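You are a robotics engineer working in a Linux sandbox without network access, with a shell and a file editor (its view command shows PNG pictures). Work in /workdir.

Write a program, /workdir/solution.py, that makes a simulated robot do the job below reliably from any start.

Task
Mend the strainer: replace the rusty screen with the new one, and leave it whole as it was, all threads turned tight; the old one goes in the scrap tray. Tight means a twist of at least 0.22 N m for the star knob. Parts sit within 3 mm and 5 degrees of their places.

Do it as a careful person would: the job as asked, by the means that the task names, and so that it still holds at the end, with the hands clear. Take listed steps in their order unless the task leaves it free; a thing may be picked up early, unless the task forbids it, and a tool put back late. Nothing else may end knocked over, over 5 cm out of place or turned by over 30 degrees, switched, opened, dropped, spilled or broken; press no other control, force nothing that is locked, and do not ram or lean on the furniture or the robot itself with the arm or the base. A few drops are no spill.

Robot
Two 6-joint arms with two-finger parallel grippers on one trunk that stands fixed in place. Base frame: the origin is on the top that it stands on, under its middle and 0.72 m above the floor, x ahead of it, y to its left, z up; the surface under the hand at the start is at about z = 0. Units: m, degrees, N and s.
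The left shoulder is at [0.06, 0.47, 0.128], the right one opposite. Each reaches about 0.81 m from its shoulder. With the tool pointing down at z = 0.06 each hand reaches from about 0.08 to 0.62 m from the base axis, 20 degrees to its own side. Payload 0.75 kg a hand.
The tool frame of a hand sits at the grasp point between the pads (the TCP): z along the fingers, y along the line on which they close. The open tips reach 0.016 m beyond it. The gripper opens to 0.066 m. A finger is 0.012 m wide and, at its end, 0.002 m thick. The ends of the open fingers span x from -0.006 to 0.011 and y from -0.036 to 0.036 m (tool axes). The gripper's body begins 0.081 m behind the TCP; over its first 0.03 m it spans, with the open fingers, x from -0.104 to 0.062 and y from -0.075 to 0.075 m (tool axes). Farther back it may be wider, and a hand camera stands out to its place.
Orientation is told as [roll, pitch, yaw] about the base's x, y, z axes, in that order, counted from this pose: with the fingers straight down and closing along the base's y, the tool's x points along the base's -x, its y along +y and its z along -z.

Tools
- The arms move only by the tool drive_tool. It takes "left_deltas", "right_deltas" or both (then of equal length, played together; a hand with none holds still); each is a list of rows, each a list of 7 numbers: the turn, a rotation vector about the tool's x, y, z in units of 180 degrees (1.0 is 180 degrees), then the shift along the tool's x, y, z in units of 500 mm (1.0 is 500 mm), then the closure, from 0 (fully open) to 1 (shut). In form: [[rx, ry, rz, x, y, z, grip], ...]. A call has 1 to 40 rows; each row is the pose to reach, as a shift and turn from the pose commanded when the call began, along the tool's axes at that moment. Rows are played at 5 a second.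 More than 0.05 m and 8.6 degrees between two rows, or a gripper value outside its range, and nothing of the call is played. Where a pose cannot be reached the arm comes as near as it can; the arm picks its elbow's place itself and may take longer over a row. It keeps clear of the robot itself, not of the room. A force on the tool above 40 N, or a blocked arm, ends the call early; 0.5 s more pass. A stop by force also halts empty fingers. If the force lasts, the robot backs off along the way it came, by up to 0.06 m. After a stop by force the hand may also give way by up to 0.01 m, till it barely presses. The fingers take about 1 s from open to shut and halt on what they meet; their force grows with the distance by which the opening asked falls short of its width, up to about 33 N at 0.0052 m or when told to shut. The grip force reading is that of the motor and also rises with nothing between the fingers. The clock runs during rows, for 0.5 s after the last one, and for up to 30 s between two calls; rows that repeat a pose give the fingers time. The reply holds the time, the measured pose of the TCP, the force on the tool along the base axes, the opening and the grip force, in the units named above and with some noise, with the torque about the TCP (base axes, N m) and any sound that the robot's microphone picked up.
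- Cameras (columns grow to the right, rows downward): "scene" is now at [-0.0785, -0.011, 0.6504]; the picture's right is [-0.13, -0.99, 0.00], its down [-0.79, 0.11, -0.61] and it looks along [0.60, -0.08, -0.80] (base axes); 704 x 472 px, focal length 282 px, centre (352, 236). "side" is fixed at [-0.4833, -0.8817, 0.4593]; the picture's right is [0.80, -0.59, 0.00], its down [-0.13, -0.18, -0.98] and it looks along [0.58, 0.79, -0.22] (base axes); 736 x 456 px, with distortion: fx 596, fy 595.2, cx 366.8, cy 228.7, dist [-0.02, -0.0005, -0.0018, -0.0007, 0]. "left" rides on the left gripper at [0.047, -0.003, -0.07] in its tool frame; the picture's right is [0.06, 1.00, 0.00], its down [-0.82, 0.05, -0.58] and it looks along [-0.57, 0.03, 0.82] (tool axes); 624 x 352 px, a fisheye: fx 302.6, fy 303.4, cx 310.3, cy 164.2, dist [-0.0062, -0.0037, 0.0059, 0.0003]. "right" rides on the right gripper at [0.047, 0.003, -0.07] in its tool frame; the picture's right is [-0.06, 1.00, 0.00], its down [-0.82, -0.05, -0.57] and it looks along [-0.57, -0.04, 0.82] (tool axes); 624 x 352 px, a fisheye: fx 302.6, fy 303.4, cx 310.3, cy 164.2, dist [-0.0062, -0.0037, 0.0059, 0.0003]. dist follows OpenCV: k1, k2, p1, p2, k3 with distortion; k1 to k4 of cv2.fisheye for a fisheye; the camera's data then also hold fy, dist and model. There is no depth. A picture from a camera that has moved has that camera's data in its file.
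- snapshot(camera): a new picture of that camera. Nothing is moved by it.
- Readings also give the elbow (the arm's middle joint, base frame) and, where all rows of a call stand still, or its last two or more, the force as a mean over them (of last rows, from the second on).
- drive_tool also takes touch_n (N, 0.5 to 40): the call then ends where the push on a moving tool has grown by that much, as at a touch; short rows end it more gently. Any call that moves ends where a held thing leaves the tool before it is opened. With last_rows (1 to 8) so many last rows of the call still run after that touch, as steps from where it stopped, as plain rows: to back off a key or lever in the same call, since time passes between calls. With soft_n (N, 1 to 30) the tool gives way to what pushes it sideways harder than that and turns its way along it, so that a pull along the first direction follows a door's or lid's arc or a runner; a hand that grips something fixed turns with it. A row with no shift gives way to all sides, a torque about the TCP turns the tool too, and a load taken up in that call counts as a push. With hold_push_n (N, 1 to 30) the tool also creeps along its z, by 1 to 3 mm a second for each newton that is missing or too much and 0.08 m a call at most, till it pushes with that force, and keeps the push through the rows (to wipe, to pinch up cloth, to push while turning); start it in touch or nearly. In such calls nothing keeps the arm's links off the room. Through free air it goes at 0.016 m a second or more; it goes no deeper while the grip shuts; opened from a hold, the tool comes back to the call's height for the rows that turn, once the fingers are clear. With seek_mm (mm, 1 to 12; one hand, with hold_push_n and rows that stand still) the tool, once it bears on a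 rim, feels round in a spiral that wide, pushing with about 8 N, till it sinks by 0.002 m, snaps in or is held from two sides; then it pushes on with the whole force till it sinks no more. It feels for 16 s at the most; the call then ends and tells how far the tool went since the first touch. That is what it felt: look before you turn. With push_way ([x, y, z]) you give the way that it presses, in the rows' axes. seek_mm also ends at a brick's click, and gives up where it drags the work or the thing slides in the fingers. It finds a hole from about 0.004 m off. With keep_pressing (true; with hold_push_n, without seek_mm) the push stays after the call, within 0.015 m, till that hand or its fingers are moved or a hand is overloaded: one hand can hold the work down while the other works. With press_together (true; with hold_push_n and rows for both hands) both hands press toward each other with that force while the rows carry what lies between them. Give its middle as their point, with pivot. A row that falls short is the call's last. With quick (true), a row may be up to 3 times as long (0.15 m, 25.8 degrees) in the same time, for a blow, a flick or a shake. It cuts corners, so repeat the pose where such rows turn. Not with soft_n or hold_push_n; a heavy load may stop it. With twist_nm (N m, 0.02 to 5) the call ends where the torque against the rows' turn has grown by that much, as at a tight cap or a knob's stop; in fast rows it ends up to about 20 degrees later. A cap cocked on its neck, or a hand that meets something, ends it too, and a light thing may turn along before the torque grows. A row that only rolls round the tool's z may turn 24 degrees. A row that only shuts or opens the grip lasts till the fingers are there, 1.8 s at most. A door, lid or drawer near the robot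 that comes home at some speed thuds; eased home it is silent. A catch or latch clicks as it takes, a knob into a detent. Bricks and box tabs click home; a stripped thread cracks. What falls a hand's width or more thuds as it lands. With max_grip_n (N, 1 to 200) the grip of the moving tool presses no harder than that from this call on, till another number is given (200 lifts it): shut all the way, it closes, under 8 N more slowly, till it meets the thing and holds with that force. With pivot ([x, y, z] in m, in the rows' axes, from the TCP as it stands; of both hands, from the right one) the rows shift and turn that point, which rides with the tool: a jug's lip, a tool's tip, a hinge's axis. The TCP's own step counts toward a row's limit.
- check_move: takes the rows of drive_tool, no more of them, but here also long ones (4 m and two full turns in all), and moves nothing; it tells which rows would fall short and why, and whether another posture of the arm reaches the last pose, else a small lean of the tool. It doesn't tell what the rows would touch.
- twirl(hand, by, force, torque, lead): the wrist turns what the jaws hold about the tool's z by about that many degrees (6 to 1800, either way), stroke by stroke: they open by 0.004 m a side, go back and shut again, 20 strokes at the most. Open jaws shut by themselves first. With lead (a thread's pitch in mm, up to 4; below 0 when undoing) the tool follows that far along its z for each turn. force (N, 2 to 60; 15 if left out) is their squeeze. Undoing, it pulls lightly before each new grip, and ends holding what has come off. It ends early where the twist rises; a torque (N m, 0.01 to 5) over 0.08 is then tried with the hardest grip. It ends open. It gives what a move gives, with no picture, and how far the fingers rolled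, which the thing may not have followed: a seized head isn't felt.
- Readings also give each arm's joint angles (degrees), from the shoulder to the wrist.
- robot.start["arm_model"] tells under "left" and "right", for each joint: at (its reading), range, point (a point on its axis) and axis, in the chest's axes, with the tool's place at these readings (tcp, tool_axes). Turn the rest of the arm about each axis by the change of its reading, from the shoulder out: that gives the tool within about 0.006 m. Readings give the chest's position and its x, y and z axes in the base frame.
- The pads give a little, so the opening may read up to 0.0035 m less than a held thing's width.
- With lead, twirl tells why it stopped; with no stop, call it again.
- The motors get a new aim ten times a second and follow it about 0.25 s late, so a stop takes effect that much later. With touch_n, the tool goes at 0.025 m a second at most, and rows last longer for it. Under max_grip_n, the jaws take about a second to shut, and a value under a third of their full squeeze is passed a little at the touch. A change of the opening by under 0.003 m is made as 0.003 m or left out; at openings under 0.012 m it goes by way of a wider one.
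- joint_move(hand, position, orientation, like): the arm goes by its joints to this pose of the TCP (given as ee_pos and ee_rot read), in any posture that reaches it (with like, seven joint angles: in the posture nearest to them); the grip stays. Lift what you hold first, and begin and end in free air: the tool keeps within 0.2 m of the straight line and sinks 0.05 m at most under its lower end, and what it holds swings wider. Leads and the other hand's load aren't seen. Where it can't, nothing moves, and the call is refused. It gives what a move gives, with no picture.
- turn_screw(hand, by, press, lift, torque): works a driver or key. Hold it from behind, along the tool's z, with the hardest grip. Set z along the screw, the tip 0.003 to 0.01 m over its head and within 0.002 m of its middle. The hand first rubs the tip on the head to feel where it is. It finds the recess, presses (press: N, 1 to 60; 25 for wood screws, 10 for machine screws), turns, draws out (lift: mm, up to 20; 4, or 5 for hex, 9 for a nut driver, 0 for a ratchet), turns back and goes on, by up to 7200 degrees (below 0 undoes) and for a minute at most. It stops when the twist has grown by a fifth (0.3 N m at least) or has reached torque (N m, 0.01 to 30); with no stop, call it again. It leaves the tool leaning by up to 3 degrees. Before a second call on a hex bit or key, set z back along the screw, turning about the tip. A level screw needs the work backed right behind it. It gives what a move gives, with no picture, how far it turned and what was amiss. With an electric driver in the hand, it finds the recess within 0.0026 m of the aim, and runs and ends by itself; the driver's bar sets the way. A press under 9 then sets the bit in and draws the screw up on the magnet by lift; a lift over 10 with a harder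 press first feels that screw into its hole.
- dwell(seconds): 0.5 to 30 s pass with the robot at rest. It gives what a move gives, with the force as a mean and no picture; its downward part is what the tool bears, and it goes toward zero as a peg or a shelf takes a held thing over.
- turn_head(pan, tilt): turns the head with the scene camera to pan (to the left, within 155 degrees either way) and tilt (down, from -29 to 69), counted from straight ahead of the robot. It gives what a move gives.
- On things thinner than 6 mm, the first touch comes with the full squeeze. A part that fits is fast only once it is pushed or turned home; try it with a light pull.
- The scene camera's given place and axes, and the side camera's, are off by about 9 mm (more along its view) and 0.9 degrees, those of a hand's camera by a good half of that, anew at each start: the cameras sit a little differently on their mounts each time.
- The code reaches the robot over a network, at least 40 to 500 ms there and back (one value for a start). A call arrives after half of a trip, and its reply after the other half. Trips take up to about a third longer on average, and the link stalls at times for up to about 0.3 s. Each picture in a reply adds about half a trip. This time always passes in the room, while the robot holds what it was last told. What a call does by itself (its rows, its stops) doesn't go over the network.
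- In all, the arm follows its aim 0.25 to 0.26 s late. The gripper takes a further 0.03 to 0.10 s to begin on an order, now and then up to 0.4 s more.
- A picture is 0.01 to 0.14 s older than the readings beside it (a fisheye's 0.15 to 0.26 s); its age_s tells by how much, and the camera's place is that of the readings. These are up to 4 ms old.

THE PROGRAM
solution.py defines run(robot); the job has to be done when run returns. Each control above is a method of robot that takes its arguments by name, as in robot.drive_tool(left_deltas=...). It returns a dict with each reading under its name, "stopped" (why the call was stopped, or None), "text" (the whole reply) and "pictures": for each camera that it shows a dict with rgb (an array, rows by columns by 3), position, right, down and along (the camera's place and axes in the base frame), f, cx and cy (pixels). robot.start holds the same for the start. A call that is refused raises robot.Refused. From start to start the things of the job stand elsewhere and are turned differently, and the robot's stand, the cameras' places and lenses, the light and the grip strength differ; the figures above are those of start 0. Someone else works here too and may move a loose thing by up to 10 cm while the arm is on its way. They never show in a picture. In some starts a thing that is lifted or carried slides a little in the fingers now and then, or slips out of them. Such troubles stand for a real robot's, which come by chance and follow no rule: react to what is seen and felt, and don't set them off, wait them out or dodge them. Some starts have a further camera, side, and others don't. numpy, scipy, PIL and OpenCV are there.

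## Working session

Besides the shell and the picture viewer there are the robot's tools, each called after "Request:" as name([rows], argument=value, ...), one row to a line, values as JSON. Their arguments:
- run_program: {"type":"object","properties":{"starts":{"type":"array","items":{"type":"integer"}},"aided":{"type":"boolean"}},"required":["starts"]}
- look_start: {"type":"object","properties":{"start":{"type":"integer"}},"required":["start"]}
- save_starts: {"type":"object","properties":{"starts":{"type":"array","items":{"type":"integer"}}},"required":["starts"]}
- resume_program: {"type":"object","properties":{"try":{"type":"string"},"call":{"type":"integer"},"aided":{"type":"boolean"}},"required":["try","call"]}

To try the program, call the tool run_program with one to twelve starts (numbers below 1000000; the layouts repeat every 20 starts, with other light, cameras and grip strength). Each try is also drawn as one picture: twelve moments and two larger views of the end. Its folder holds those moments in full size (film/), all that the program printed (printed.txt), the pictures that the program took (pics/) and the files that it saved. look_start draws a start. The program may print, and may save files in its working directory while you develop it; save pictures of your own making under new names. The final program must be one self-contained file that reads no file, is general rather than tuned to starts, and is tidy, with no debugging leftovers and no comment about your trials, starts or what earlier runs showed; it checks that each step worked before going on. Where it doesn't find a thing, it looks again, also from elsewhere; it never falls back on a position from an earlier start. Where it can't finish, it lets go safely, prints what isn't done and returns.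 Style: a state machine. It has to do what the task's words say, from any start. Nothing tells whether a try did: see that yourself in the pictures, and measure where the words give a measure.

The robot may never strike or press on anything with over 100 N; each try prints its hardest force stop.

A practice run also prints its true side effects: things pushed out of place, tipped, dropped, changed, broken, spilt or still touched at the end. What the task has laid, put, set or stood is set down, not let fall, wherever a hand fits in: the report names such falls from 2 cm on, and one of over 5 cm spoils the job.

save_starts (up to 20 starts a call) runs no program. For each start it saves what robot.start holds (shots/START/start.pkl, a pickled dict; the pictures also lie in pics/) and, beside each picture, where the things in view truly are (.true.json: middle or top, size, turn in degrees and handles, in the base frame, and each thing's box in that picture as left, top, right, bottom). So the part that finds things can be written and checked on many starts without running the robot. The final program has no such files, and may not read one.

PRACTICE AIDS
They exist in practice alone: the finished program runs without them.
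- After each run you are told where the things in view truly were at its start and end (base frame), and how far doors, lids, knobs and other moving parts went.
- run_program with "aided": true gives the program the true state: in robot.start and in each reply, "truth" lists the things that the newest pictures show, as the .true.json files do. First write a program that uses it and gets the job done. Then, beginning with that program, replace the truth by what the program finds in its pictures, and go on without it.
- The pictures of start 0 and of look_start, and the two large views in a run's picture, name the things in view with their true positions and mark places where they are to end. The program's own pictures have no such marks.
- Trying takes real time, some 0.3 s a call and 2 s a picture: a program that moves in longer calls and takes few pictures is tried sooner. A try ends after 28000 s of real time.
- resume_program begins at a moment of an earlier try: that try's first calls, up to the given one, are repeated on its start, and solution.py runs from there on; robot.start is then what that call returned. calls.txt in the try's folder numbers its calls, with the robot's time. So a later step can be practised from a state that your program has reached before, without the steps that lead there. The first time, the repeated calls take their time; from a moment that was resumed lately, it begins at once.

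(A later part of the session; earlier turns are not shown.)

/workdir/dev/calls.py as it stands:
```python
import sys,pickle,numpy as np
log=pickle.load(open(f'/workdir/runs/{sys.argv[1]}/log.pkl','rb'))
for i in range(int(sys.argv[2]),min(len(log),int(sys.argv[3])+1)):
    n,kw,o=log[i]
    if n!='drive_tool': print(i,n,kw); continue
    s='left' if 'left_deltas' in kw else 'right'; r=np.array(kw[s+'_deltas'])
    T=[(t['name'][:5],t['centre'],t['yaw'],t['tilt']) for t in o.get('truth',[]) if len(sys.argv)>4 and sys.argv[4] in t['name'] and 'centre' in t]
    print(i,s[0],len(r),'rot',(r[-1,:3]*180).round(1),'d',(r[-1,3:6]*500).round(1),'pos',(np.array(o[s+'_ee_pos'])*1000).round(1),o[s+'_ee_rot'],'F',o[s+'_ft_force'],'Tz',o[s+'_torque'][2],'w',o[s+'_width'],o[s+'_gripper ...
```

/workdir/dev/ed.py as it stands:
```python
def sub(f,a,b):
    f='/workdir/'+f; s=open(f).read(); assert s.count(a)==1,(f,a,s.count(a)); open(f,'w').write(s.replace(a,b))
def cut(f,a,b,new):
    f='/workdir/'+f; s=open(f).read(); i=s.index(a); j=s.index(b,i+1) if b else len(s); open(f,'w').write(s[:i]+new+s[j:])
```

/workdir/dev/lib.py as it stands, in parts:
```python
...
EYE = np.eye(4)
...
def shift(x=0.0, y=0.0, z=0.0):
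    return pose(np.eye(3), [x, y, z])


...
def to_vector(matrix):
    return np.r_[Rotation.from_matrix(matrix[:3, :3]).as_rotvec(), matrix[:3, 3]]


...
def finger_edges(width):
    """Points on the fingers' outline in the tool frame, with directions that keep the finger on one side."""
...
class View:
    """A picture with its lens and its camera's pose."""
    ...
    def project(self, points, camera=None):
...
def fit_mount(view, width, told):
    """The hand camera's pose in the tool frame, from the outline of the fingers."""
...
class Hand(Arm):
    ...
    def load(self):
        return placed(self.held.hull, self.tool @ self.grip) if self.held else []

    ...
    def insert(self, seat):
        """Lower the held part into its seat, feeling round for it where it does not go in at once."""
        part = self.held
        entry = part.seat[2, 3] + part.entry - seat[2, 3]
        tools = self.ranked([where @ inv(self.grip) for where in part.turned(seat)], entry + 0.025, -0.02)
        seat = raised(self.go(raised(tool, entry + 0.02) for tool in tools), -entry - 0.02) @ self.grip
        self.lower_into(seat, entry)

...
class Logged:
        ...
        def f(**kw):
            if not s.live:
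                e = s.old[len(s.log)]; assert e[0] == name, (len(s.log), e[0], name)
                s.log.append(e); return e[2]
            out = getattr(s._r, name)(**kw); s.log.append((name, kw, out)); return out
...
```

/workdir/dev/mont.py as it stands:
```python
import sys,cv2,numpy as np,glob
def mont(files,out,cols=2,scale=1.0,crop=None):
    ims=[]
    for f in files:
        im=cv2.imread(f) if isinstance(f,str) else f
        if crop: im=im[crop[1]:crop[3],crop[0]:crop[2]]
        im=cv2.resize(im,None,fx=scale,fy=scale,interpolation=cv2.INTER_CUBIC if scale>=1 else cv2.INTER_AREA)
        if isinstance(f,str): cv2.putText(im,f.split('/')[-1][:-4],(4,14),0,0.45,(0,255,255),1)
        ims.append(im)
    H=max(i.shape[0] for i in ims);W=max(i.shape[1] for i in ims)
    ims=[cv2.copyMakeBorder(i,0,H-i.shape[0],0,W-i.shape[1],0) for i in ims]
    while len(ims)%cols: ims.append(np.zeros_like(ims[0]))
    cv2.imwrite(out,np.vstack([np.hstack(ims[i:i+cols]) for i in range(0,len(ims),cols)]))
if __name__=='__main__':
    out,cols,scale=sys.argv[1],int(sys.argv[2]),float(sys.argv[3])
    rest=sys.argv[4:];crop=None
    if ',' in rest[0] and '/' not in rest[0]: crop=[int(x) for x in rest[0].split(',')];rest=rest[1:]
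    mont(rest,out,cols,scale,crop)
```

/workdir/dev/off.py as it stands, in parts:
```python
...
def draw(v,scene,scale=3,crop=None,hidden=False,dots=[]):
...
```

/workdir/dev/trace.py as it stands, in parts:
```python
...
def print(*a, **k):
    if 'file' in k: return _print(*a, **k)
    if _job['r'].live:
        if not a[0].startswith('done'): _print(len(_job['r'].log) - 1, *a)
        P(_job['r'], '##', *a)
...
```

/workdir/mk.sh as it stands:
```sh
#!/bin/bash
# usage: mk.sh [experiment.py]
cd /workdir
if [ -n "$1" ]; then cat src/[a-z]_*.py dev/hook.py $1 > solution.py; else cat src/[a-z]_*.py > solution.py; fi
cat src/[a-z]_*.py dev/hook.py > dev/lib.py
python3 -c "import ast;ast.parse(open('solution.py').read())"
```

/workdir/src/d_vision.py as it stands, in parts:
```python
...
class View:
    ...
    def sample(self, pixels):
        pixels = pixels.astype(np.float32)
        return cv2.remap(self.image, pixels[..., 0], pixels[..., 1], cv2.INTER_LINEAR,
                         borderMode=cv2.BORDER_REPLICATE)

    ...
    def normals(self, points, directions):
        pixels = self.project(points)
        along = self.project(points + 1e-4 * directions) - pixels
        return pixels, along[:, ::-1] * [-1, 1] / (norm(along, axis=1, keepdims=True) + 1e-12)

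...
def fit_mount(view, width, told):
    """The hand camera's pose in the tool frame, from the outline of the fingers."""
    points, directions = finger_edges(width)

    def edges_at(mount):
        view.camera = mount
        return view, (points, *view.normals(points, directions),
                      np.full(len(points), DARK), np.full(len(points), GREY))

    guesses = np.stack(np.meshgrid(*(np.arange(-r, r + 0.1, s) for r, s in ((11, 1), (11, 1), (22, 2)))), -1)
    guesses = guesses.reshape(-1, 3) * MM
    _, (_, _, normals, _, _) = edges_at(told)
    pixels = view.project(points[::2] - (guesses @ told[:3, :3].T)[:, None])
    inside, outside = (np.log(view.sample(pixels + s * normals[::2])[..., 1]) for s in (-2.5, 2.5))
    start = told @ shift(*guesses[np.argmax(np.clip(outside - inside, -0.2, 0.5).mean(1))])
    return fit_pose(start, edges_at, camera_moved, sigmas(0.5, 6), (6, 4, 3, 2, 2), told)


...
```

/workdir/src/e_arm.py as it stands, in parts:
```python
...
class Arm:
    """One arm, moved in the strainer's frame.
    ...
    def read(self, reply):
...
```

Request:
run_program(starts=[0,3,4,5,6,7,9,10,11,12,13,14], aided=true)

```text
start 0: the program ran to its end; ended at 910 s after 423 calls; force stops 0; side effects: st screen old on the floor; picture: runs/019_start0/film.png
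truly, at the start (base frame, m): new screen middle [0.294, 0.133, 0.034], turned -38.0 degrees; strainer cover middle [0.2, 0.1, 0.075], turned -90.0 degrees; clamp bar middle [0.2, 0.1, 0.1], turned -90.0 degrees; star knob middle [0.2, 0.156, 0.118], turned -90.0 degrees; star knob middle [0.2, 0.044, 0.118], turned -90.0 degrees; scrap tray top [0.29, -0.125, 0.004], turned -90.0 degrees; scrap tray middle [0.29, -0.125, 0.015], turned -90.0 degrees; leaflet middle [0.475, 0.19, 0.133], turned -89.0 degrees; burner cap middle [0.16, -0.26, 0.009], turned -102.0 degrees
truly, at the end (base frame, m): new screen middle [0.322, 0.069, 0.034], turned -40.0 degrees; strainer cover middle [0.201, 0.297, 0.019], turned -74.0 degrees; clamp bar middle [0.043, 0.238, 0.007], turned -180.0 degrees; star knob middle [0.301, 0.316, 0.012], turned -30.0 degrees; star knob middle [0.041, 0.155, 0.012], turned 91.0 degrees; scrap tray top [0.29, -0.125, 0.004], turned -90.0 degrees; burner cap middle [0.16, -0.26, 0.009], turned -102.0 degrees; leaflet middle [0.475, 0.19, 0.133], turned -89.0 degrees; scrap tray middle [0.29, -0.125, 0.015], turned -90.0 degrees
91 trouble: the left star knob does not turn
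201 trouble: the left hand finds no free way
223 trouble: the left hand finds no free way
260 trouble: the rusty screen is not to be found
292 trouble: the rusty screen is not to be found
324 trouble: the rusty screen is not to be found
356 trouble: the rusty screen is not to be found
388 trouble: the rusty screen is not to be found
420 trouble: the rusty screen is not to be found
420 not done: scrap the rusty screen; put in the new screen; put on the cover; put on the clamp bar; screw on the left star knob; screw on the right star knob; take the hands away
calls 424 clock 909.7 real 747 cpu 50

start 3: the program ran to its end; ended at 996 s after 403 calls; force stops 0; side effects: none; picture: runs/019_start3/film.png
truly, at the start (base frame, m): new screen middle [0.143, 0.006, 0.034], turned 136.0 degrees; strainer cover middle [0.2, 0.1, 0.075], turned -90.0 degrees; clamp bar middle [0.2, 0.1, 0.1], turned -90.0 degrees; star knob middle [0.2, 0.156, 0.118], turned -90.0 degrees; star knob middle [0.2, 0.044, 0.118], turned -90.0 degrees; scrap tray top [0.29, -0.125, 0.004], turned -90.0 degrees; scrap tray middle [0.29, -0.125, 0.015], turned -90.0 degrees; leaflet middle [0.454, 0.208, 0.133], turned -102.0 degrees; burner cap middle [0.16, -0.26, 0.009], turned -102.0 degrees
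truly, at the end (base frame, m): new screen middle [0.201, 0.099, 0.05], turned 150.0 degrees; strainer cover middle [0.2, 0.099, 0.075], turned -90.0 degrees; clamp bar middle [0.2, 0.099, 0.1], turned 89.0 degrees; star knob middle [0.2, 0.156, 0.118], turned -28.0 degrees; star knob middle [0.2, 0.044, 0.119], turned -161.0 degrees; rusty screen middle [0.291, -0.122, 0.038], turned 166.0 degrees; scrap tray top [0.29, -0.125, 0.004], turned -90.0 degrees; burner cap middle [0.16, -0.26, 0.009], turned -102.0 degrees; leaflet middle [0.454, 0.208, 0.133], turned -102.0 degrees; scrap tray middle [0.29, -0.125, 0.015], turned -90.0 degrees
177 trouble: the left hand finds no free way
calls 404 clock 995.9 real 881 cpu 31

start 4: the program ran to its end; ended at 784 s after 401 calls; force stops 0; side effects: none; picture: runs/019_start4/film.png
truly, at the start (base frame, m): new screen middle [0.176, 0.016, 0.034], turned -131.0 degrees; strainer cover middle [0.1, 0.1, 0.075], turned -90.0 degrees; clamp bar middle [0.1, 0.1, 0.1], turned -90.0 degrees; star knob middle [0.1, 0.156, 0.118], turned -90.0 degrees; star knob middle [0.1, 0.044, 0.118], turned -90.0 degrees; scrap tray top [0.19, -0.125, 0.004], turned -90.0 degrees; leaflet middle [0.381, 0.197, 0.133], turned -94.0 degrees; burner cap middle [0.06, -0.26, 0.009], turned -102.0 degrees
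truly, at the end (base frame, m): new screen middle [0.176, 0.016, 0.034], turned -131.0 degrees; strainer cover middle [0.019, 0.238, 0.019], turned -120.0 degrees; clamp bar middle [0.223, 0.299, 0.007], turned -90.0 degrees; star knob middle [-0.061, 0.26, 0.012], turned 105.0 degrees; star knob middle [-0.063, 0.157, 0.012], turned -2.0 degrees; rusty screen middle [0.14, 0.28, 0.034], turned -72.0 degrees; scrap tray top [0.19, -0.125, 0.004], turned -90.0 degrees; leaflet middle [0.381, 0.197, 0.133], turned -94.0 degrees; burner cap middle [0.06, -0.26, 0.009], turned -102.0 degrees; scrap tray middle [0.19, -0.125, 0.015], turned -90.0 degrees
244 trouble: the left hand finds no free way
266 trouble: the left hand finds no free way
288 trouble: the left hand finds no free way
309 trouble: the left hand finds no free way
331 trouble: the left hand finds no free way
352 trouble: the left hand finds no free way
374 trouble: the left hand finds no free way
395 trouble: the left hand finds no free way
395 not done: scrap the rusty screen; put in the new screen; put on the cover; put on the clamp bar; screw on the left star knob; screw on the right star knob; take the hands away
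calls 402 clock 783.5 real 691 cpu 40

start 5: the program ran to its end; ended at 789 s after 347 calls; force stops 0; side effects: st knob0 on the floor; picture: runs/019_start5/film.png
truly, at the start (base frame, m): new screen middle [0.13, 0.221, 0.034], turned 79.0 degrees; strainer cover middle [0.15, 0.05, 0.075], turned -90.0 degrees; clamp bar middle [0.15, 0.05, 0.1], turned -90.0 degrees; star knob middle [0.15, 0.106, 0.118], turned -90.0 degrees; star knob middle [0.15, -0.006, 0.118], turned -90.0 degrees; scrap tray top [0.24, -0.175, 0.004], turned -90.0 degrees; leaflet middle [0.428, 0.103, 0.133], turned -93.0 degrees; burner cap middle [0.11, -0.31, 0.009], turned -102.0 degrees; scrap tray middle [0.24, -0.175, 0.015], turned -90.0 degrees
truly, at the end (base frame, m): new screen middle [0.13, 0.221, 0.034], turned 79.0 degrees; strainer cover middle [0.15, 0.05, 0.075], turned -90.0 degrees; clamp bar middle [0.151, 0.05, 0.1], turned -89.0 degrees; star knob middle [-0.518, -0.349, -0.708], turned 23.0 degrees; star knob middle [0.051, -0.169, 0.012], turned 149.0 degrees; scrap tray top [0.24, -0.175, 0.004], turned -90.0 degrees; burner cap middle [0.11, -0.31, 0.009], turned -102.0 degrees; scrap tray middle [0.24, -0.175, 0.015], turned -90.0 degrees; leaflet middle [0.428, 0.103, 0.133], turned -93.0 degrees
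164 trouble: the left arm was stopped: stopped in row 8 (left hand): the held thing left the tool; the commanded pose is now the measured one
188 trouble: the left star knob is not to be found
214 trouble: the left star knob is not to be found
240 trouble: the left star knob is not to be found
266 trouble: the left star knob is not to be found
292 trouble: the left star knob is not to be found
318 trouble: the left star knob is not to be found
344 trouble: the left star knob is not to be found
344 not done: unscrew the left star knob; lift off the clamp bar; lift off the cover; scrap the rusty screen; put in the new screen; put on the cover; put on the clamp bar; screw on the left star knob; screw on the right star knob; take the hands away
calls 348 clock 788.6 real 766 cpu 144

start 6: the program ran to its end; ended at 362 s after 198 calls; force stops 0; side effects: none; picture: runs/019_start6/film.png
truly, at the start (base frame, m): new screen middle [0.165, 0.168, 0.034], turned 9.0 degrees; strainer cover middle [0.1, 0.05, 0.075], turned -90.0 degrees; clamp bar middle [0.1, 0.05, 0.1], turned -90.0 degrees; star knob middle [0.1, 0.106, 0.118], turned -90.0 degrees; star knob middle [0.1, -0.006, 0.118], turned -90.0 degrees; scrap tray top [0.19, -0.175, 0.004], turned -90.0 degrees; leaflet middle [0.331, 0.158, 0.133], turned -83.0 degrees; burner cap middle [0.06, -0.31, 0.009], turned -102.0 degrees; scrap tray middle [0.19, -0.175, 0.015], turned -90.0 degrees
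truly, at the end (base frame, m): new screen middle [0.165, 0.168, 0.034], turned 9.0 degrees; strainer cover middle [0.1, 0.05, 0.075], turned -90.0 degrees; clamp bar middle [0.1, 0.05, 0.1], turned -90.0 degrees; star knob middle [0.1, 0.106, 0.118], turned -90.0 degrees; star knob middle [0.0, -0.171, 0.012], turned 165.0 degrees; scrap tray top [0.19, -0.175, 0.004], turned -90.0 degrees; burner cap middle [0.06, -0.31, 0.009], turned -102.0 degrees; leaflet middle [0.331, 0.158, 0.133], turned -83.0 degrees; scrap tray middle [0.19, -0.175, 0.015], turned -90.0 degrees
106 trouble: the fingers do not get down beside the left star knob
118 trouble: the fingers do not get down beside the left star knob
132 trouble: the fingers do not get down beside the left star knob
146 trouble: the fingers do not get down beside the left star knob
159 trouble: the fingers do not get down beside the left star knob
170 trouble: the fingers do not get down beside the left star knob
182 trouble: the fingers do not get down beside the left star knob
194 trouble: the fingers do not get down beside the left star knob
194 not done: unscrew the left star knob; lift off the clamp bar; lift off the cover; scrap the rusty screen; put in the new screen; put on the cover; put on the clamp bar; screw on the left star knob; screw on the right star knob; take the hands away
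calls 199 clock 362.2 real 370 cpu 24

start 7: the program ran to its end; ended at 229 s after 111 calls; force stops 0; side effects: none; picture: runs/019_start7/film.png
truly, at the start (base frame, m): new screen middle [0.081, 0.118, 0.034], turned -120.0 degrees; strainer cover middle [0.2, 0.1, 0.075], turned -90.0 degrees; clamp bar middle [0.2, 0.1, 0.1], turned -90.0 degrees; star knob middle [0.2, 0.156, 0.118], turned -90.0 degrees; star knob middle [0.2, 0.044, 0.118], turned -90.0 degrees; scrap tray top [0.29, -0.125, 0.004], turned -90.0 degrees; burner cap middle [0.16, -0.26, 0.009], turned -102.0 degrees; leaflet middle [0.496, 0.088, 0.133], turned -84.0 degrees
truly, at the end (base frame, m): new screen middle [0.081, 0.118, 0.034], turned -120.0 degrees; strainer cover middle [0.2, 0.1, 0.075], turned -90.0 degrees; clamp bar middle [0.2, 0.1, 0.1], turned -90.0 degrees; star knob middle [0.2, 0.156, 0.118], turned -90.0 degrees; star knob middle [0.2, 0.044, 0.118], turned -90.0 degrees; scrap tray top [0.29, -0.125, 0.004], turned -90.0 degrees; burner cap middle [0.16, -0.26, 0.009], turned -102.0 degrees; scrap tray middle [0.29, -0.125, 0.015], turned -90.0 degrees
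25 trouble: the fingers do not get down beside the right star knob
36 trouble: the fingers do not get down beside the right star knob
47 trouble: the fingers do not get down beside the right star knob
58 trouble: the fingers do not get down beside the right star knob
70 trouble: the fingers do not get down beside the right star knob
82 trouble: the fingers do not get down beside the right star knob
96 trouble: the fingers do not get down beside the right star knob
108 trouble: the fingers do not get down beside the right star knob
108 not done: unscrew the right star knob; unscrew the left star knob; lift off the clamp bar; lift off the cover; scrap the rusty screen; put in the new screen; put on the cover; put on the clamp bar; screw on the left star knob; screw on the right star knob; take the hands away
calls 112 clock 228.5 real 285 cpu 21

start 9: the program ran to its end; ended at 776 s after 343 calls; force stops 0; side effects: none; picture: runs/019_start9/film.png
truly, at the start (base frame, m): new screen middle [0.114, 0.105, 0.034], turned -67.0 degrees; strainer cover middle [0.2, 0.1, 0.075], turned -90.0 degrees; clamp bar middle [0.2, 0.1, 0.1], turned -90.0 degrees; star knob middle [0.2, 0.156, 0.118], turned -90.0 degrees; star knob middle [0.2, 0.044, 0.118], turned -90.0 degrees; scrap tray top [0.29, -0.125, 0.004], turned -90.0 degrees; scrap tray middle [0.29, -0.125, 0.015], turned -90.0 degrees; leaflet middle [0.506, 0.099, 0.133], turned -97.0 degrees; burner cap middle [0.16, -0.26, 0.009], turned -102.0 degrees
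truly, at the end (base frame, m): new screen middle [0.114, 0.105, 0.034], turned -67.0 degrees; strainer cover middle [0.341, 0.419, 0.019], turned -30.0 degrees; clamp bar middle [-0.059, 0.218, 0.007], turned -90.0 degrees; star knob middle [0.3, 0.32, 0.012], turned 150.0 degrees; star knob middle [0.039, 0.178, 0.012], turned 120.0 degrees; rusty screen middle [0.34, 0.221, 0.034], turned -79.0 degrees; scrap tray top [0.29, -0.125, 0.004], turned -90.0 degrees; burner cap middle [0.16, -0.26, 0.009], turned -102.0 degrees; scrap tray middle [0.29, -0.125, 0.015], turned -90.0 degrees
185 trouble: the left hand finds no free way
207 trouble: the left hand finds no free way
223 trouble: the rusty screen is not where it was
245 trouble: the left hand finds no free way
266 trouble: the left hand finds no free way
290 trouble: the left hand finds no free way
314 trouble: the left hand finds no free way
337 trouble: the left hand finds no free way
337 not done: scrap the rusty screen; put in the new screen; put on the cover; put on the clamp bar; screw on the left star knob; screw on the right star knob; take the hands away
calls 344 clock 775.9 real 662 cpu 39

start 10: the program ran to its end; ended at 1017 s after 441 calls; force stops 0; side effects: none; picture: runs/019_start10/film.png
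truly, at the start (base frame, m): new screen middle [0.257, 0.165, 0.034], turned -11.0 degrees; strainer cover middle [0.2, 0.05, 0.075], turned -90.0 degrees; clamp bar middle [0.2, 0.05, 0.1], turned -90.0 degrees; star knob middle [0.2, 0.106, 0.118], turned -90.0 degrees; star knob middle [0.2, -0.006, 0.118], turned -90.0 degrees; scrap tray top [0.29, -0.175, 0.004], turned -90.0 degrees; scrap tray middle [0.29, -0.175, 0.015], turned -90.0 degrees; leaflet middle [0.496, 0.052, 0.133], turned -93.0 degrees; burner cap middle [0.16, -0.31, 0.009], turned -102.0 degrees
truly, at the end (base frame, m): new screen middle [0.2, 0.05, 0.05], turned -25.0 degrees; strainer cover middle [0.2, 0.049, 0.075], turned -90.0 degrees; clamp bar middle [0.199, 0.049, 0.1], turned -90.0 degrees; star knob middle [0.2, 0.106, 0.118], turned -43.0 degrees; star knob middle [0.2, -0.006, 0.119], turned -90.0 degrees; rusty screen middle [0.291, -0.172, 0.038], turned -121.0 degrees; scrap tray top [0.29, -0.175, 0.004], turned -90.0 degrees; burner cap middle [0.16, -0.31, 0.009], turned -102.0 degrees; scrap tray middle [0.29, -0.175, 0.015], turned -90.0 degrees
205 trouble: the left fingers do not open
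calls 442 clock 1017.0 real 906 cpu 36

start 11: the program ran to its end; ended at 1040 s after 482 calls; force stops 0; side effects: none; picture: runs/019_start11/film.png
truly, at the start (base frame, m): new screen middle [0.089, 0.189, 0.034], turned -154.0 degrees; strainer cover middle [0.15, 0.05, 0.075], turned -90.0 degrees; clamp bar middle [0.15, 0.05, 0.1], turned -90.0 degrees; star knob middle [0.15, 0.106, 0.118], turned -90.0 degrees; star knob middle [0.15, -0.006, 0.118], turned -90.0 degrees; scrap tray top [0.24, -0.175, 0.004], turned -90.0 degrees; leaflet middle [0.454, -0.069, 0.133], turned -85.0 degrees; scrap tray middle [0.24, -0.175, 0.015], turned -90.0 degrees; burner cap middle [0.11, -0.31, 0.009], turned -102.0 degrees
truly, at the end (base frame, m): new screen middle [0.15, 0.051, 0.05], turned -154.0 degrees; strainer cover middle [0.15, 0.051, 0.075], turned -88.0 degrees; clamp bar middle [0.15, 0.049, 0.1], turned -91.0 degrees; star knob middle [0.15, 0.106, 0.118], turned -47.0 degrees; star knob middle [0.15, -0.006, 0.119], turned 51.0 degrees; rusty screen middle [0.241, -0.174, 0.038], turned -105.0 degrees; scrap tray top [0.24, -0.175, 0.004], turned -90.0 degrees; burner cap middle [0.11, -0.31, 0.009], turned -102.0 degrees; scrap tray middle [0.24, -0.175, 0.015], turned -90.0 degrees; leaflet middle [0.454, -0.069, 0.133], turned -85.0 degrees
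calls 483 clock 1039.6 real 941 cpu 36

start 12: the program ran to its end; ended at 966 s after 415 calls; force stops 0; side effects: none; picture: runs/019_start12/film.png
truly, at the start (base frame, m): new screen middle [0.294, 0.024, 0.034], turned 110.0 degrees; strainer cover middle [0.2, 0.05, 0.075], turned -90.0 degrees; clamp bar middle [0.2, 0.05, 0.1], turned -90.0 degrees; star knob middle [0.2, 0.106, 0.118], turned -90.0 degrees; star knob middle [0.2, -0.006, 0.118], turned -90.0 degrees; scrap tray top [0.29, -0.175, 0.004], turned -90.0 degrees; scrap tray middle [0.29, -0.175, 0.015], turned -90.0 degrees; leaflet middle [0.493, 0.062, 0.133], turned -97.0 degrees; burner cap middle [0.16, -0.31, 0.009], turned -102.0 degrees
truly, at the end (base frame, m): new screen middle [0.199, 0.051, 0.05], turned 120.0 degrees; strainer cover middle [0.2, 0.05, 0.075], turned -92.0 degrees; clamp bar middle [0.199, 0.049, 0.1], turned -91.0 degrees; star knob middle [0.2, 0.106, 0.118], turned -39.0 degrees; star knob middle [0.2, -0.006, 0.119], turned -93.0 degrees; rusty screen middle [0.292, -0.172, 0.038], turned -121.0 degrees; scrap tray top [0.29, -0.175, 0.004], turned -90.0 degrees; burner cap middle [0.16, -0.31, 0.009], turned -102.0 degrees; scrap tray middle [0.29, -0.175, 0.015], turned -90.0 degrees
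196 trouble: the new screen is not where it was
calls 416 clock 965.7 real 856 cpu 38

start 13: the program ran to its end; ended at 1049 s after 477 calls; force stops 0; side effects: none; picture: runs/019_start13/film.png
truly, at the start (base frame, m): new screen middle [0.12, 0.213, 0.034], turned -5.0 degrees; strainer cover middle [0.15, 0.05, 0.075], turned -90.0 degrees; clamp bar middle [0.15, 0.05, 0.1], turned -90.0 degrees; star knob middle [0.15, 0.106, 0.118], turned -90.0 degrees; star knob middle [0.15, -0.006, 0.118], turned -90.0 degrees; scrap tray top [0.24, -0.175, 0.004], turned -90.0 degrees; leaflet middle [0.426, 0.118, 0.133], turned -91.0 degrees; burner cap middle [0.11, -0.31, 0.009], turned -102.0 degrees; scrap tray middle [0.24, -0.175, 0.015], turned -90.0 degrees
truly, at the end (base frame, m): new screen middle [0.149, 0.05, 0.05], turned -4.0 degrees; strainer cover middle [0.15, 0.049, 0.075], turned -90.0 degrees; clamp bar middle [0.149, 0.049, 0.1], turned 89.0 degrees; star knob middle [0.15, 0.106, 0.118], turned -106.0 degrees; star knob middle [0.15, -0.006, 0.119], turned -98.0 degrees; rusty screen middle [0.242, -0.172, 0.038], turned -102.0 degrees; scrap tray top [0.24, -0.175, 0.004], turned -90.0 degrees; burner cap middle [0.11, -0.31, 0.009], turned -102.0 degrees; scrap tray middle [0.24, -0.175, 0.015], turned -90.0 degrees; leaflet middle [0.426, 0.118, 0.133], turned -91.0 degrees
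223 trouble: the left fingers do not open
274 trouble: the left fingers do not open
calls 478 clock 1049.1 real 941 cpu 32

start 14: the program ran to its end; ended at 1070 s after 469 calls; force stops 0; side effects: none; picture: runs/019_start14/film.png
truly, at the start (base frame, m): new screen middle [0.346, 0.163, 0.034], turned -25.0 degrees; strainer cover middle [0.2, 0.0, 0.075], turned -90.0 degrees; clamp bar middle [0.2, 0.0, 0.1], turned -90.0 degrees; star knob middle [0.2, 0.056, 0.118], turned -90.0 degrees; star knob middle [0.2, -0.056, 0.118], turned -90.0 degrees; scrap tray top [0.29, -0.225, 0.004], turned -90.0 degrees; leaflet middle [0.494, -0.104, 0.133], turned -84.0 degrees; scrap tray middle [0.29, -0.225, 0.015], turned -90.0 degrees; burner cap middle [0.16, -0.36, 0.009], turned -102.0 degrees
truly, at the end (base frame, m): new screen middle [0.2, 0.0, 0.05], turned -55.0 degrees; strainer cover middle [0.2, -0.001, 0.075], turned -90.0 degrees; clamp bar middle [0.199, -0.001, 0.1], turned -91.0 degrees; star knob middle [0.2, 0.056, 0.118], turned 9.0 degrees; star knob middle [0.2, -0.056, 0.119], turned -38.0 degrees; rusty screen middle [0.292, -0.223, 0.038], turned -121.0 degrees; scrap tray top [0.29, -0.225, 0.004], turned -90.0 degrees; burner cap middle [0.16, -0.36, 0.009], turned -102.0 degrees; scrap tray middle [0.29, -0.225, 0.015], turned -90.0 degrees
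267 trouble: the left fingers do not open
calls 470 clock 1069.9 real 937 cpu 46
```

```bash
cd /workdir && head -34 runs/019_start7/trace.txt | cut -c1-150; python3 dev/calls.py 019_start7 21 25 knob | cut -c1-250; echo; sed -n '/done: unscrew the right/,/^106/p' runs/019_start6/trace.txt | cut -c1-150;  python3 dev/calls.py 019_start6 102 106 knob | cut -c1-250
```

```text
6 t6 spot scrap tray [  89.9 -225.7    0. ] h-0.0 l0.0 0.87
7 t6 spot leaflet [300.2  -6.3   0. ] h6.0 l0.0 0.92
8 t6 spot new screen [-119.9   17.7    0. ] h-0.0 l0.0 0.43
8 t6 ## done: look over the bench
9 t30 left go [-45.1  37.9 240. ] h-40.0 l180.0 off [-1.3 -0.6 -6.3] w 0.0661
10 t30 sight True (197, 0.89) nudge [0. 0. 0.]
11 t35 left go [ 12.9  73.2 240. ] h-100.0 l180.0 off [ 1.3  0.4 -0.6] w 0.0661
12 t35 sight True (208, 0.94) nudge [0.6 0.5 0.3]
13 t41 left go [ 30.  -0. 190.] h180.0 l180.0 off [ 0.6 -0.4 -4. ] w 0.0661
14 t41 sight True (145, 0.91) nudge [0.5 0.  0.6]
15 t45 left go [ 34.5 -59.7 190. ] h120.0 l180.0 off [ 0.5 -0.2 -6.1] w 0.0661
16 t45 sight True (188, 0.86) nudge [ 1.  -2.2  0.3]
18 t51 left go [ 10.  -56.  179.9] h180.0 l180.0 off [ 0.6  2.3 -1.7] w 0.0661
19 t51 sight True (173, 0.89) nudge [0.  1.2 0.3]
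19 t51 sweep [-236.   94.]
21 t56 left go [  0.  -56.  159.9] h150.0 l180.0 off [ 0.7 -1.5 -0.4] w 0.051
22 t56 sight True (174, 0.86) nudge [ 0.7 -0.1  0.4]
23 t59 settle 0 [ 0.5 -0.4 -1. ]
25 t62 sink [ 0.3 -0.1  5.3] F [-0.3, -2.1, 21.3]
25 t62 ## trouble: the fingers do not get down beside the right star knob
29 t71 left go [ 10.  -56.  179.9] h180.0 l180.0 off [-0.5  1.2 -0.5] w 0.0661
30 t71 sight True (170, 0.89) nudge [-0.2  0.9  0.3]
30 t71 sweep [-236.   94.]
32 t76 left go [  0.  -56.  159.9] h150.0 l180.0 off [ 0.2 -4.   0.3] w 0.051
33 t76 sight True (170, 0.88) nudge [ 0.5 -0.4  0.5]
34 t79 settle 0 [-0.3 -0.7  0.3]
36 t82 sink [-0.2 -0.7  5.4] F [-1.6, -3.8, 21.4]
36 t82 ## trouble: the fingers do not get down beside the right star knob
40 t91 left go [ 10.  -56.  179.9] h180.0 l180.0 off [-1.7  1.7  0.1] w 0.0661
41 t91 sight True (166, 0.88) nudge [-0.3  1.   0.3]
41 t91 sweep [-236.   94.]
43 t96 left go [  0.  -56.  159.9] h150.0 l180.0 off [ 0.6 -1.2 -0.1] w 0.051
44 t96 sight True (169, 0.86) nudge [ 0.4 -0.4  0.1]
45 t99 settle 0 [ 0.3 -0.2 -1.2]
21 l 8 rot [ 0.9 -0.9 30.1] d [-10.    5.4  26.1] pos [200.6  43.5 151.9] [-1.3, 0.3, 149.2] F [1.2, -1.6, 5.0] Tz 0.03 w 0.051 0.1  ('star ', [0.2, 0.156, 0.118], -90.0, 0) ('star ', [0.2, 0.044, 0.118], -90.0, 0)
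22 snapshot {'camera': 'left'}
23 l 8 rot [-0.   0.1 -0.1] d [-1.1 -1.6  0.1] pos [199.4  44.7 150.8] [-1.1, 0.1, 148.6] F [0.2, -2.6, 4.4] Tz 0.02 w 0.051 0.1  ('star ', [0.2, 0.156, 0.118], -90.0, 0) ('star ', [0.2, 0.044, 0.118], -90.0, 0)
24 l 7 rot [0.1 0.  0. ] d [-0.1  1.2 33.5] pos [199.2  44.6 123.5] [-0.9, 0.3, 148.7] F [0.8, -2.4, 19.5] Tz 0.11 w 0.0516 2.0  ('star ', [0.2, 0.156, 0.118], -90.0, 0) ('star ', [0.2, 0.044, 0.118], -90.0, 0)
25 l 3 rot [-0. -0.  0.] d [0.  0.1 3. ] pos [199.2  44.5 123.6] [-0.8, 0.5, 148.8] F [-0.3, -2.1, 21.3] Tz 0.1 w 0.0516 2.2  ('star ', [0.2, 0.156, 0.118], -90.0, 0) ('star ', [0.2, 0.044, 0.118], -90.0, 0)

86 t174 ## done: unscrew the right star knob
88 t188 right go [  83. -413.  330.] h0.6 l180.0 off [-5.9 -1.9  6.1] w 0.0509
89 t193 left go [-45.1  37.9 240. ] h-40.0 l180.0 off [-1.6  0.1 -4.9] w 0.0659
90 t193 sight True (112, 0.82) nudge [-0. -0.  0.]
91 t197 left go [ 12.9  73.2 240. ] h-100.0 l180.0 off [ 0.3 -0.4 -0.8] w 0.0659
92 t197 sight True (168, 0.95) nudge [1.  1.  0.8]
93 t202 left go [ 30.  -0. 190.] h180.0 l180.0 off [-3.  -0.5 -4.3] w 0.0659
94 t202 sight True (143, 0.91) nudge [0.6 0.2 1.1]
95 t206 left go [ 34.5 -59.7 190. ] h120.0 l180.0 off [-0.4 -0.3 -6.2] w 0.0659
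96 t206 sight True (164, 0.87) nudge [ 0.7 -1.3  0.4]
98 t210 left go [  8.7  51.  179.9] h150.0 l180.0 off [-0.1 -0.5  0.8] w 0.0659
99 t210 sight True (88, 0.95) nudge [ 3.4 -0.3  0.5]
99 t210 sweep [-248.   82.]
101 t213 left go [  0.   56.  159.9] h150.0 l180.0 off [-0.6  0.5 -0.1] w 0.051
102 t213 sight True (72, 0.94) nudge [ 2.8 -0.5  2. ]
104 t217 settle 1 [-0.3 -0.   0. ]
106 t220 sink [-0.1  0.1  5.3] F [0.2, 3.1, 23.9]
102 snapshot {'camera': 'left'}
103 l 8 rot [0.2 0.1 0.1] d [-1.4  0.3  1.8] pos [ 86.  103.4 153.9] [2.9, -1.7, 149.6] F [-1.1, -0.7, 3.4] Tz -0.01 w 0.051 0.1  ('star ', [0.1, 0.106, 0.118], -90.0, 0) ('star ', [0.0, -0.171, 0.012], 165.0, 0)
104 l 8 rot [ 0.2  0.  -0. ] d [ 0.6 -0.3 -1.3] pos [ 86.5 103.4 155.3] [2.8, -1.5, 149.6] F [0.3, -0.2, 4.6] Tz 0.02 w 0.051 0.0  ('star ', [0.1, 0.106, 0.118], -90.0, 0) ('star ', [0.0, -0.171, 0.012], 165.0, 0)
105 l 7 rot [-0.   0.  -0.3] d [ 1.9 -1.4 33.6] pos [ 86.7 103.  127.1] [3.1, -1.3, 149.7] F [-0.1, 1.7, 19.3] Tz -0.08 w 0.0501 0.1  ('star ', [0.1, 0.106, 0.118], -90.0, 0) ('star ', [0.0, -0.171, 0.012], 165.0, 0)
106 l 3 rot [ 0.   0.  -0.3] d [-0.3  0.2  3.1] pos [ 86.6 102.9 127. ] [3.4, -1.2, 149.7] F [0.2, 3.1, 23.9] Tz -0.1 w 0.0498 0.1  ('star ', [0.1, 0.106, 0.118], -90.0, 0) ('star ', [0.0, -0.171, 0.012], 165.0, 0)
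```

```bash
cd /workdir && cat > dev/t31.py <<'E'
import sys; sys.path.insert(0,'/workdir/dev')
from off import *
def allfits(run, side, nmax=6, pics=None):
    log=pickle.load(open(f'/workdir/runs/{run}/log.pkl','rb'))
    class R: start=log[0][2]
    a=Arm(R(),side); n=0
    for i,(name,kw,o) in enumerate(log):
        if name=='snapshot':
            if kw['camera']!=side: continue
            v=View(o['pictures'][side],EYE); f=fit_mount(v,a.width,a.told_mount); d=to_vector(inv(a.told_mount)@f.where)
            print(run,side,i,a.width,'rot',np.degrees(d[:3]).round(2),'pos',(d[3:]*1e3).round(1),f.agreeing,round(f.share,2))
            if pics is not None and n==0: pics.append(draw(v,[],2,dots=v.project(finger_edges(a.width)[0])))
            n+=1
            if n>=nmax: break
        elif i: a.read(o)
if __name__=='__main__':
    pics=[]
    for run,side in (('019_start7','left'),('019_start6','left'),('018_start4','left'),('019_start4','left')): allfits(run,side,6,pics)
    cv2.imwrite('view/m.png',np.vstack(pics[:2]))
E
python3 dev/t31.py
```

```text
019_start7 left 10 0.0661 rot [-0.1  -1.05  1.22] pos [ 5.4 -3.8 -0.3] 86 0.9
019_start7 left 12 0.0661 rot [-0.21  0.16 -0.24] pos [  0.3  -1.5 -10.6] 84 0.88
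019_start7 left 14 0.0661 rot [-0.52  0.05 -0.29] pos [  0.5  -1.8 -10.7] 62 0.65
019_start7 left 16 0.0661 rot [-0.16  0.24 -0.22] pos [  0.2  -1.4 -10.6] 91 0.95
019_start7 left 19 0.0661 rot [-0.14  0.21 -0.22] pos [  0.2  -1.4 -10.5] 96 1.0
019_start7 left 22 0.051 rot [-0.02  0.29 -0.22] pos [  0.1  -1.2 -10.4] 96 1.0
019_start6 left 90 0.0659 rot [-0.55 -0.54  1.26] pos [ 4.3 -4.8 16.6] 72 0.75
019_start6 left 92 0.0659 rot [-0.63  0.89  0.01] pos [-1.3 -2.2  6.7] 83 0.86
019_start6 left 94 0.0659 rot [-0.5   0.79  0.04] pos [-1.1 -2.   6.7] 84 0.88
019_start6 left 96 0.0659 rot [-0.6   0.23  0.34] pos [-3.1 -7.2 19.3] 58 0.6
019_start6 left 99 0.0659 rot [-0.71  0.79  0.03] pos [-1.1 -2.3  6.7] 82 0.85
019_start6 left 102 0.051 rot [-0.58  0.86  0.02] pos [-1.2 -2.1  6.5] 91 0.95
018_start4 left 10 0.0661 rot [-0.16 -0.48  0.78] pos [ 1.1 -2.  -0.6] 86 0.9
018_start4 left 12 0.0661 rot [-0.35  0.54 -0.38] pos [-3.6  0.2 -9.7] 83 0.86
018_start4 left 14 0.0661 rot [-0.11 -0.15 -0.11] pos [-2.1 -6.  -3.1] 53 0.55
018_start4 left 16 0.0661 rot [-0.23  0.48 -0.47] pos [ -3.5   0.5 -10. ] 86 0.9
018_start4 left 19 0.0661 rot [-0.21 -0.07 -0.24] pos [-5.  -4.4  3.3] 63 0.66
018_start4 left 22 0.0511 rot [ 0.    0.   -0.26] pos [-2.4 -6.9 -1.3] 54 0.56
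019_start4 left 10 0.0661 rot [-0.27  0.34 -0.47] pos [-3.3  0.4 -9.9] 81 0.84
019_start4 left 12 0.0661 rot [-0.18  0.47 -0.45] pos [ -3.5   0.6 -10. ] 85 0.89
019_start4 left 14 0.0661 rot [ 0.28  0.63 -1.28] pos [-6.7 -2.8  2.4] 55 0.57
019_start4 left 16 0.0661 rot [-0.23 -0.52  0.76] pos [ 1.2 -2.  -0.6] 83 0.86
019_start4 left 19 0.0661 rot [-0.37  0.09 -0.47] pos [ -2.9   0.3 -10. ] 88 0.92
019_start4 left 22 0.0511 rot [-0.31  0.19 -0.43] pos [ -3.    0.4 -10.1] 72 0.75
```

View /workdir/view/m.png

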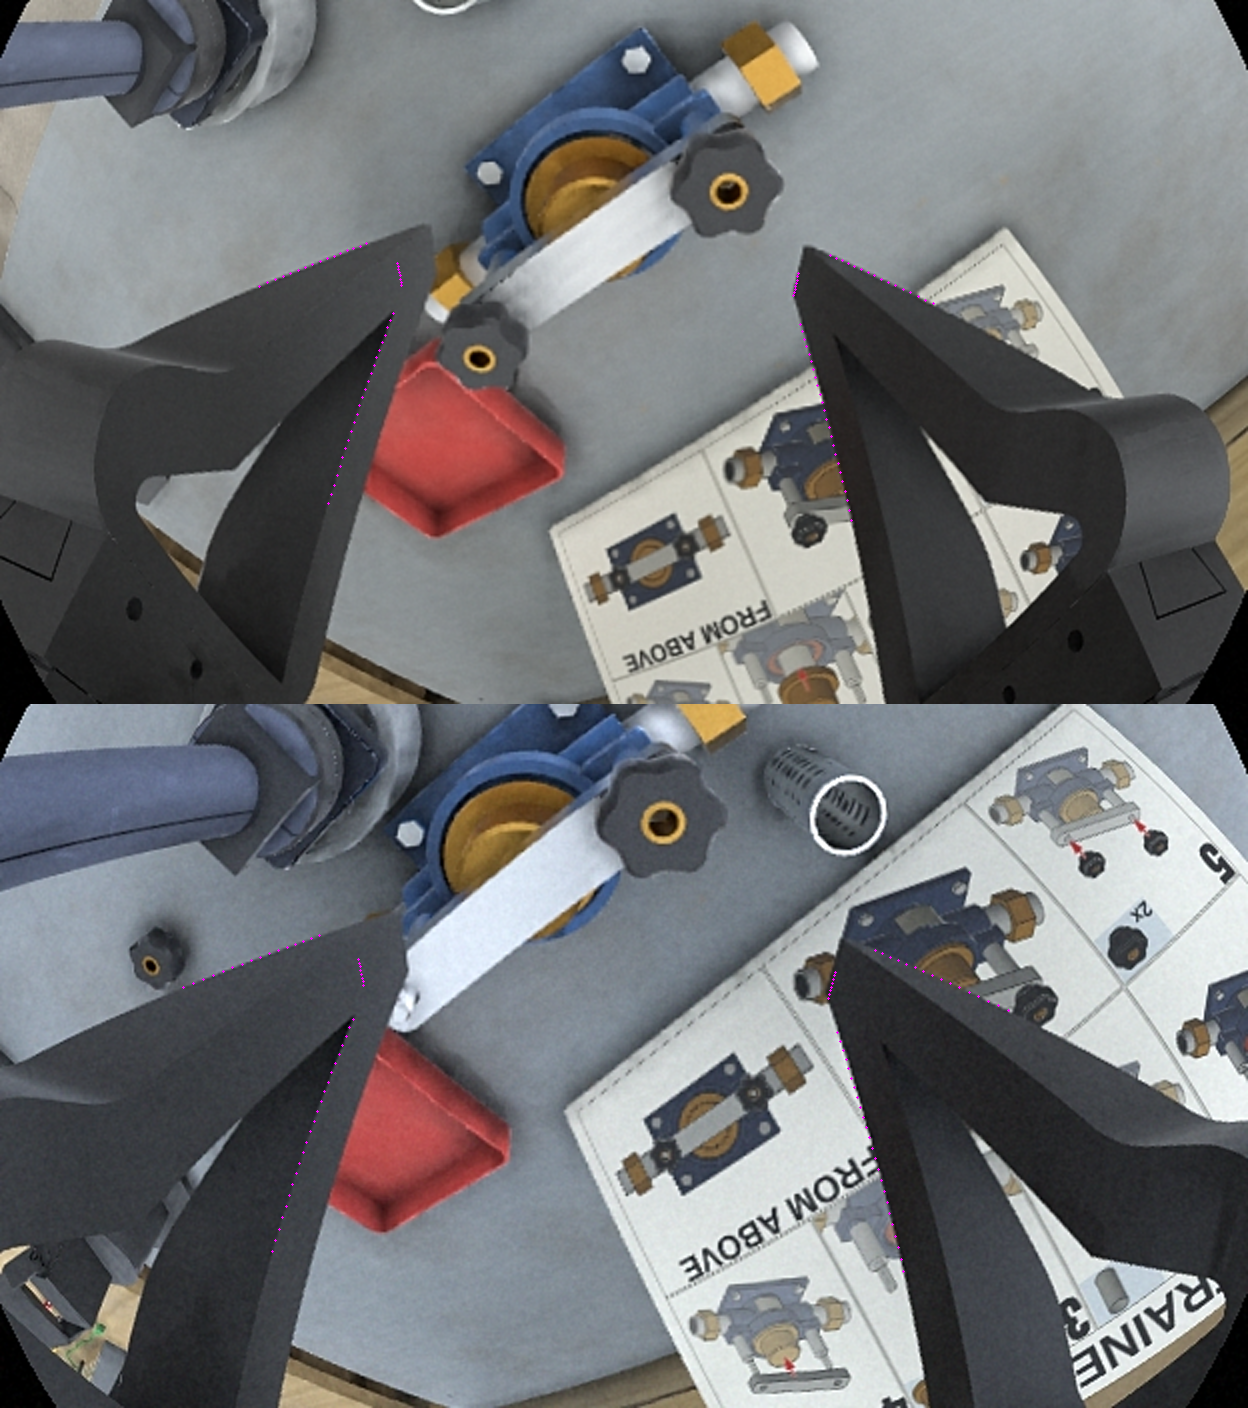

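```bash
cd /workdir && python3 - <<'E'
import sys; sys.path.insert(0,'dev')
from ed import *
sub('src/d_vision.py','''    inside, outside = (np.log(view.sample(pixels + s * normals[::2])[..., 1]) for s in (-2.5, 2.5))
    start = told @ shift(*guesses[np.argmax(np.clip(outside - inside, -0.2, 0.5).mean(1))])
''','''    inside, outside = (view.sample(pixels + s * normals[::2]).max(2) for s in (-3, 3))
    table = np.percentile(view.image[..., 1], 75)
    start = told @ shift(*guesses[np.argmax(np.clip((outside - inside) / table, -0.1, 0.4).mean(1))])
''')
E
./mk.sh dev/trace.py; cat > dev/t32.py <<'E'
import sys,glob; sys.path.insert(0,'/workdir/dev')
from off import *
for run in sorted(glob.glob('/workdir/runs/01[89]_*')):
    log=pickle.load(open(run+'/log.pkl','rb'))
    class R: start=log[0][2]
    for side in ('left','right'):
        a=Arm(R(),side); n=0; br=R.start['pictures'][side]['rgb'].max(2); out=[]; single=[]
        for i,(name,kw,o) in enumerate(log):
            if name=='snapshot' and kw['camera']==side:
                p=o['pictures'][side]; br=np.maximum(br,p['rgb'].max(2))
                f=fit_mount(View({**p,'rgb':np.dstack([br]*3)},EYE),.066,a.told_mount); d=to_vector(inv(a.told_mount)@f.where)
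                out.append((np.r_[np.degrees(d[:3]),d[3:]*1e3],f.share)); n+=1
                if n>=4: break
        if len(out)==4: print(run[-11:],side[0],out[-1][0].round(1),[round(o[1],2) for o in out],'dev',[round(float(np.abs(o[0]-out[-1][0])[3:].max()),1) for o in out[:3]])
E
python3 dev/t32.py
```

```text
/018_start0 l [ 0.1  0.4  0.6 -0.8  2.8 -3.5] [0.96, 0.99, 1.0, 1.0] dev [0.1, 0.1, 0.1]
018_start12 l [-0.4  1.   0.1  3.2 -1.5 -4.2] [0.99, 1.0, 1.0, 1.0] dev [0.1, 0.1, 0.0]
018_start12 r [-0.2 -0.3 -0.1 -1.  -4.1  1.5] [1.0, 1.0, 1.0, 1.0] dev [0.1, 0.1, 0.0]
/018_start2 l [ 0.1  0.2 -0.3 -4.3 -3.2 -4.8] [1.0, 1.0, 1.0, 1.0] dev [0.1, 0.1, 0.0]
/018_start2 r [-0.4  0.3  0.5 -0.5  0.4  0.8] [0.94, 0.99, 0.99, 0.99] dev [0.3, 0.1, 0.1]
/018_start3 l [ 0.   0.6 -0.3  0.1 -1.1 -0.9] [0.99, 0.99, 0.99, 0.99] dev [0.2, 0.1, 0.1]
/018_start4 l [-0.2  0.5 -0.5 -3.5  0.5 -9.8] [1.0, 1.0, 1.0, 1.0] dev [0.1, 0.1, 0.0]
/018_start6 l [-0.6  0.9  0.  -1.2 -2.2  6.5] [0.98, 0.97, 0.99, 0.99] dev [0.0, 0.0, 0.0]
/018_start6 r [ 0.1 -0.1 -0.2  2.1 -0.4 -1.8] [0.99, 1.0, 1.0, 1.0] dev [0.1, 0.1, 0.0]
/018_start8 l [-0.1  0.4 -0.4 -0.5 -0.8 -8.2] [0.97, 1.0, 1.0, 1.0] dev [0.3, 0.1, 0.1]
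/018_start8 r [-0.2 -0.  -0.3  2.3 -2.7  3.4] [1.0, 1.0, 1.0, 1.0] dev [0.1, 0.1, 0.1]
/018_start9 l [-0.1  0.1  0.3  3.5 -4.3  4.3] [1.0, 1.0, 1.0, 1.0] dev [0.1, 0.1, 0.0]
/019_start0 l [ 0.2  0.4  0.6 -0.9  2.9 -3.5] [0.97, 1.0, 1.0, 1.0] dev [0.1, 0.1, 0.0]
/019_start0 r [ 0.1 -0.2  0.2 -0.3 -4.6 -6.5] [1.0, 1.0, 1.0, 1.0] dev [0.1, 0.1, 0.0]
019_start10 l [-0.6  0.   0.  -4.5 -1.4 -1.8] [0.9, 1.0, 0.99, 1.0] dev [0.1, 0.0, 0.0]
019_start10 r [-0.2 -0.6  0.1 -2.9 -3.6 -3.2] [0.99, 0.99, 1.0, 1.0] dev [0.1, 0.1, 0.1]
019_start11 l [-0.3  0.9  0.4  2.7 -6.1 -1.1] [0.98, 0.98, 1.0, 1.0] dev [0.0, 0.0, 0.0]
019_start11 r [-0.6 -0.4 -0.2 -3.9  3.9  3.4] [1.0, 1.0, 1.0, 1.0] dev [0.1, 0.0, 0.0]
019_start12 l [-0.4  1.1  0.1  3.1 -1.5 -4.2] [0.99, 0.99, 0.99, 0.99] dev [0.1, 0.1, 0.1]
019_start12 r [-0.2 -0.2 -0.1 -1.1 -4.2  1.5] [1.0, 1.0, 1.0, 1.0] dev [0.1, 0.1, 0.1]
019_start13 l [ 0.1 -0.2 -0.2 -3.   0.7 -7.5] [1.0, 1.0, 1.0, 1.0] dev [0.1, 0.1, 0.1]
019_start13 r [-0.2 -0.3 -0.3  6.  -1.8  2.7] [1.0, 0.99, 1.0, 1.0] dev [0.1, 0.1, 0.0]
019_start14 l [-0.3  0.4  0.  -1.5  2.   7.9] [1.0, 1.0, 1.0, 1.0] dev [0.2, 0.1, 0.0]
019_start14 r [ 0.1 -0.3  0.3 -4.1 -5.2 -9.2] [0.99, 1.0, 1.0, 1.0] dev [0.1, 0.2, 0.1]
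/019_start3 l [ 0.1  0.5 -0.3  0.2 -1.1 -0.8] [0.97, 1.0, 1.0, 1.0] dev [0.1, 0.0, 0.0]
/019_start3 r [-0.   0.   0.3 -0.1 -4.5 -5.8] [1.0, 1.0, 1.0, 1.0] dev [0.2, 0.1, 0.0]
/019_start4 l [-0.2  0.4 -0.5 -3.3  0.5 -9.8] [1.0, 1.0, 1.0, 1.0] dev [0.1, 0.1, 0.1]
/019_start4 r [-0.2 -0.7  0.5 -4.6 -2.5 -2.6] [1.0, 1.0, 1.0, 1.0] dev [0.2, 0.2, 0.0]
/019_start5 l [ 0.1  0.8  0.4 -2.9  0.4 12.8] [1.0, 1.0, 1.0, 1.0] dev [0.0, 0.0, 0.0]
/019_start5 r [-0.2  0.1 -0.6 -0.9  1.4 -3.9] [1.0, 1.0, 1.0, 1.0] dev [0.1, 0.1, 0.1]
/019_start6 l [-0.6  0.9  0.  -1.2 -2.2  6.5] [0.99, 0.99, 0.99, 0.99] dev [0.1, 0.1, 0.0]
/019_start6 r [ 0.1 -0.1 -0.2  2.1 -0.4 -1.8] [1.0, 1.0, 1.0, 1.0] dev [0.1, 0.1, 0.1]
/019_start7 l [ -0.2   0.2  -0.2   0.3  -1.4 -10.5] [1.0, 1.0, 1.0, 1.0] dev [0.1, 0.0, 0.0]
/019_start9 l [-0.1  0.   0.3  3.6 -4.3  4.3] [0.98, 1.0, 1.0, 1.0] dev [0.1, 0.0, 0.0]
/019_start9 r [-0.3  0.  -0.2 -2.8 -5.2  2.5] [1.0, 1.0, 1.0, 1.0] dev [0.0, 0.1, 0.1]
```

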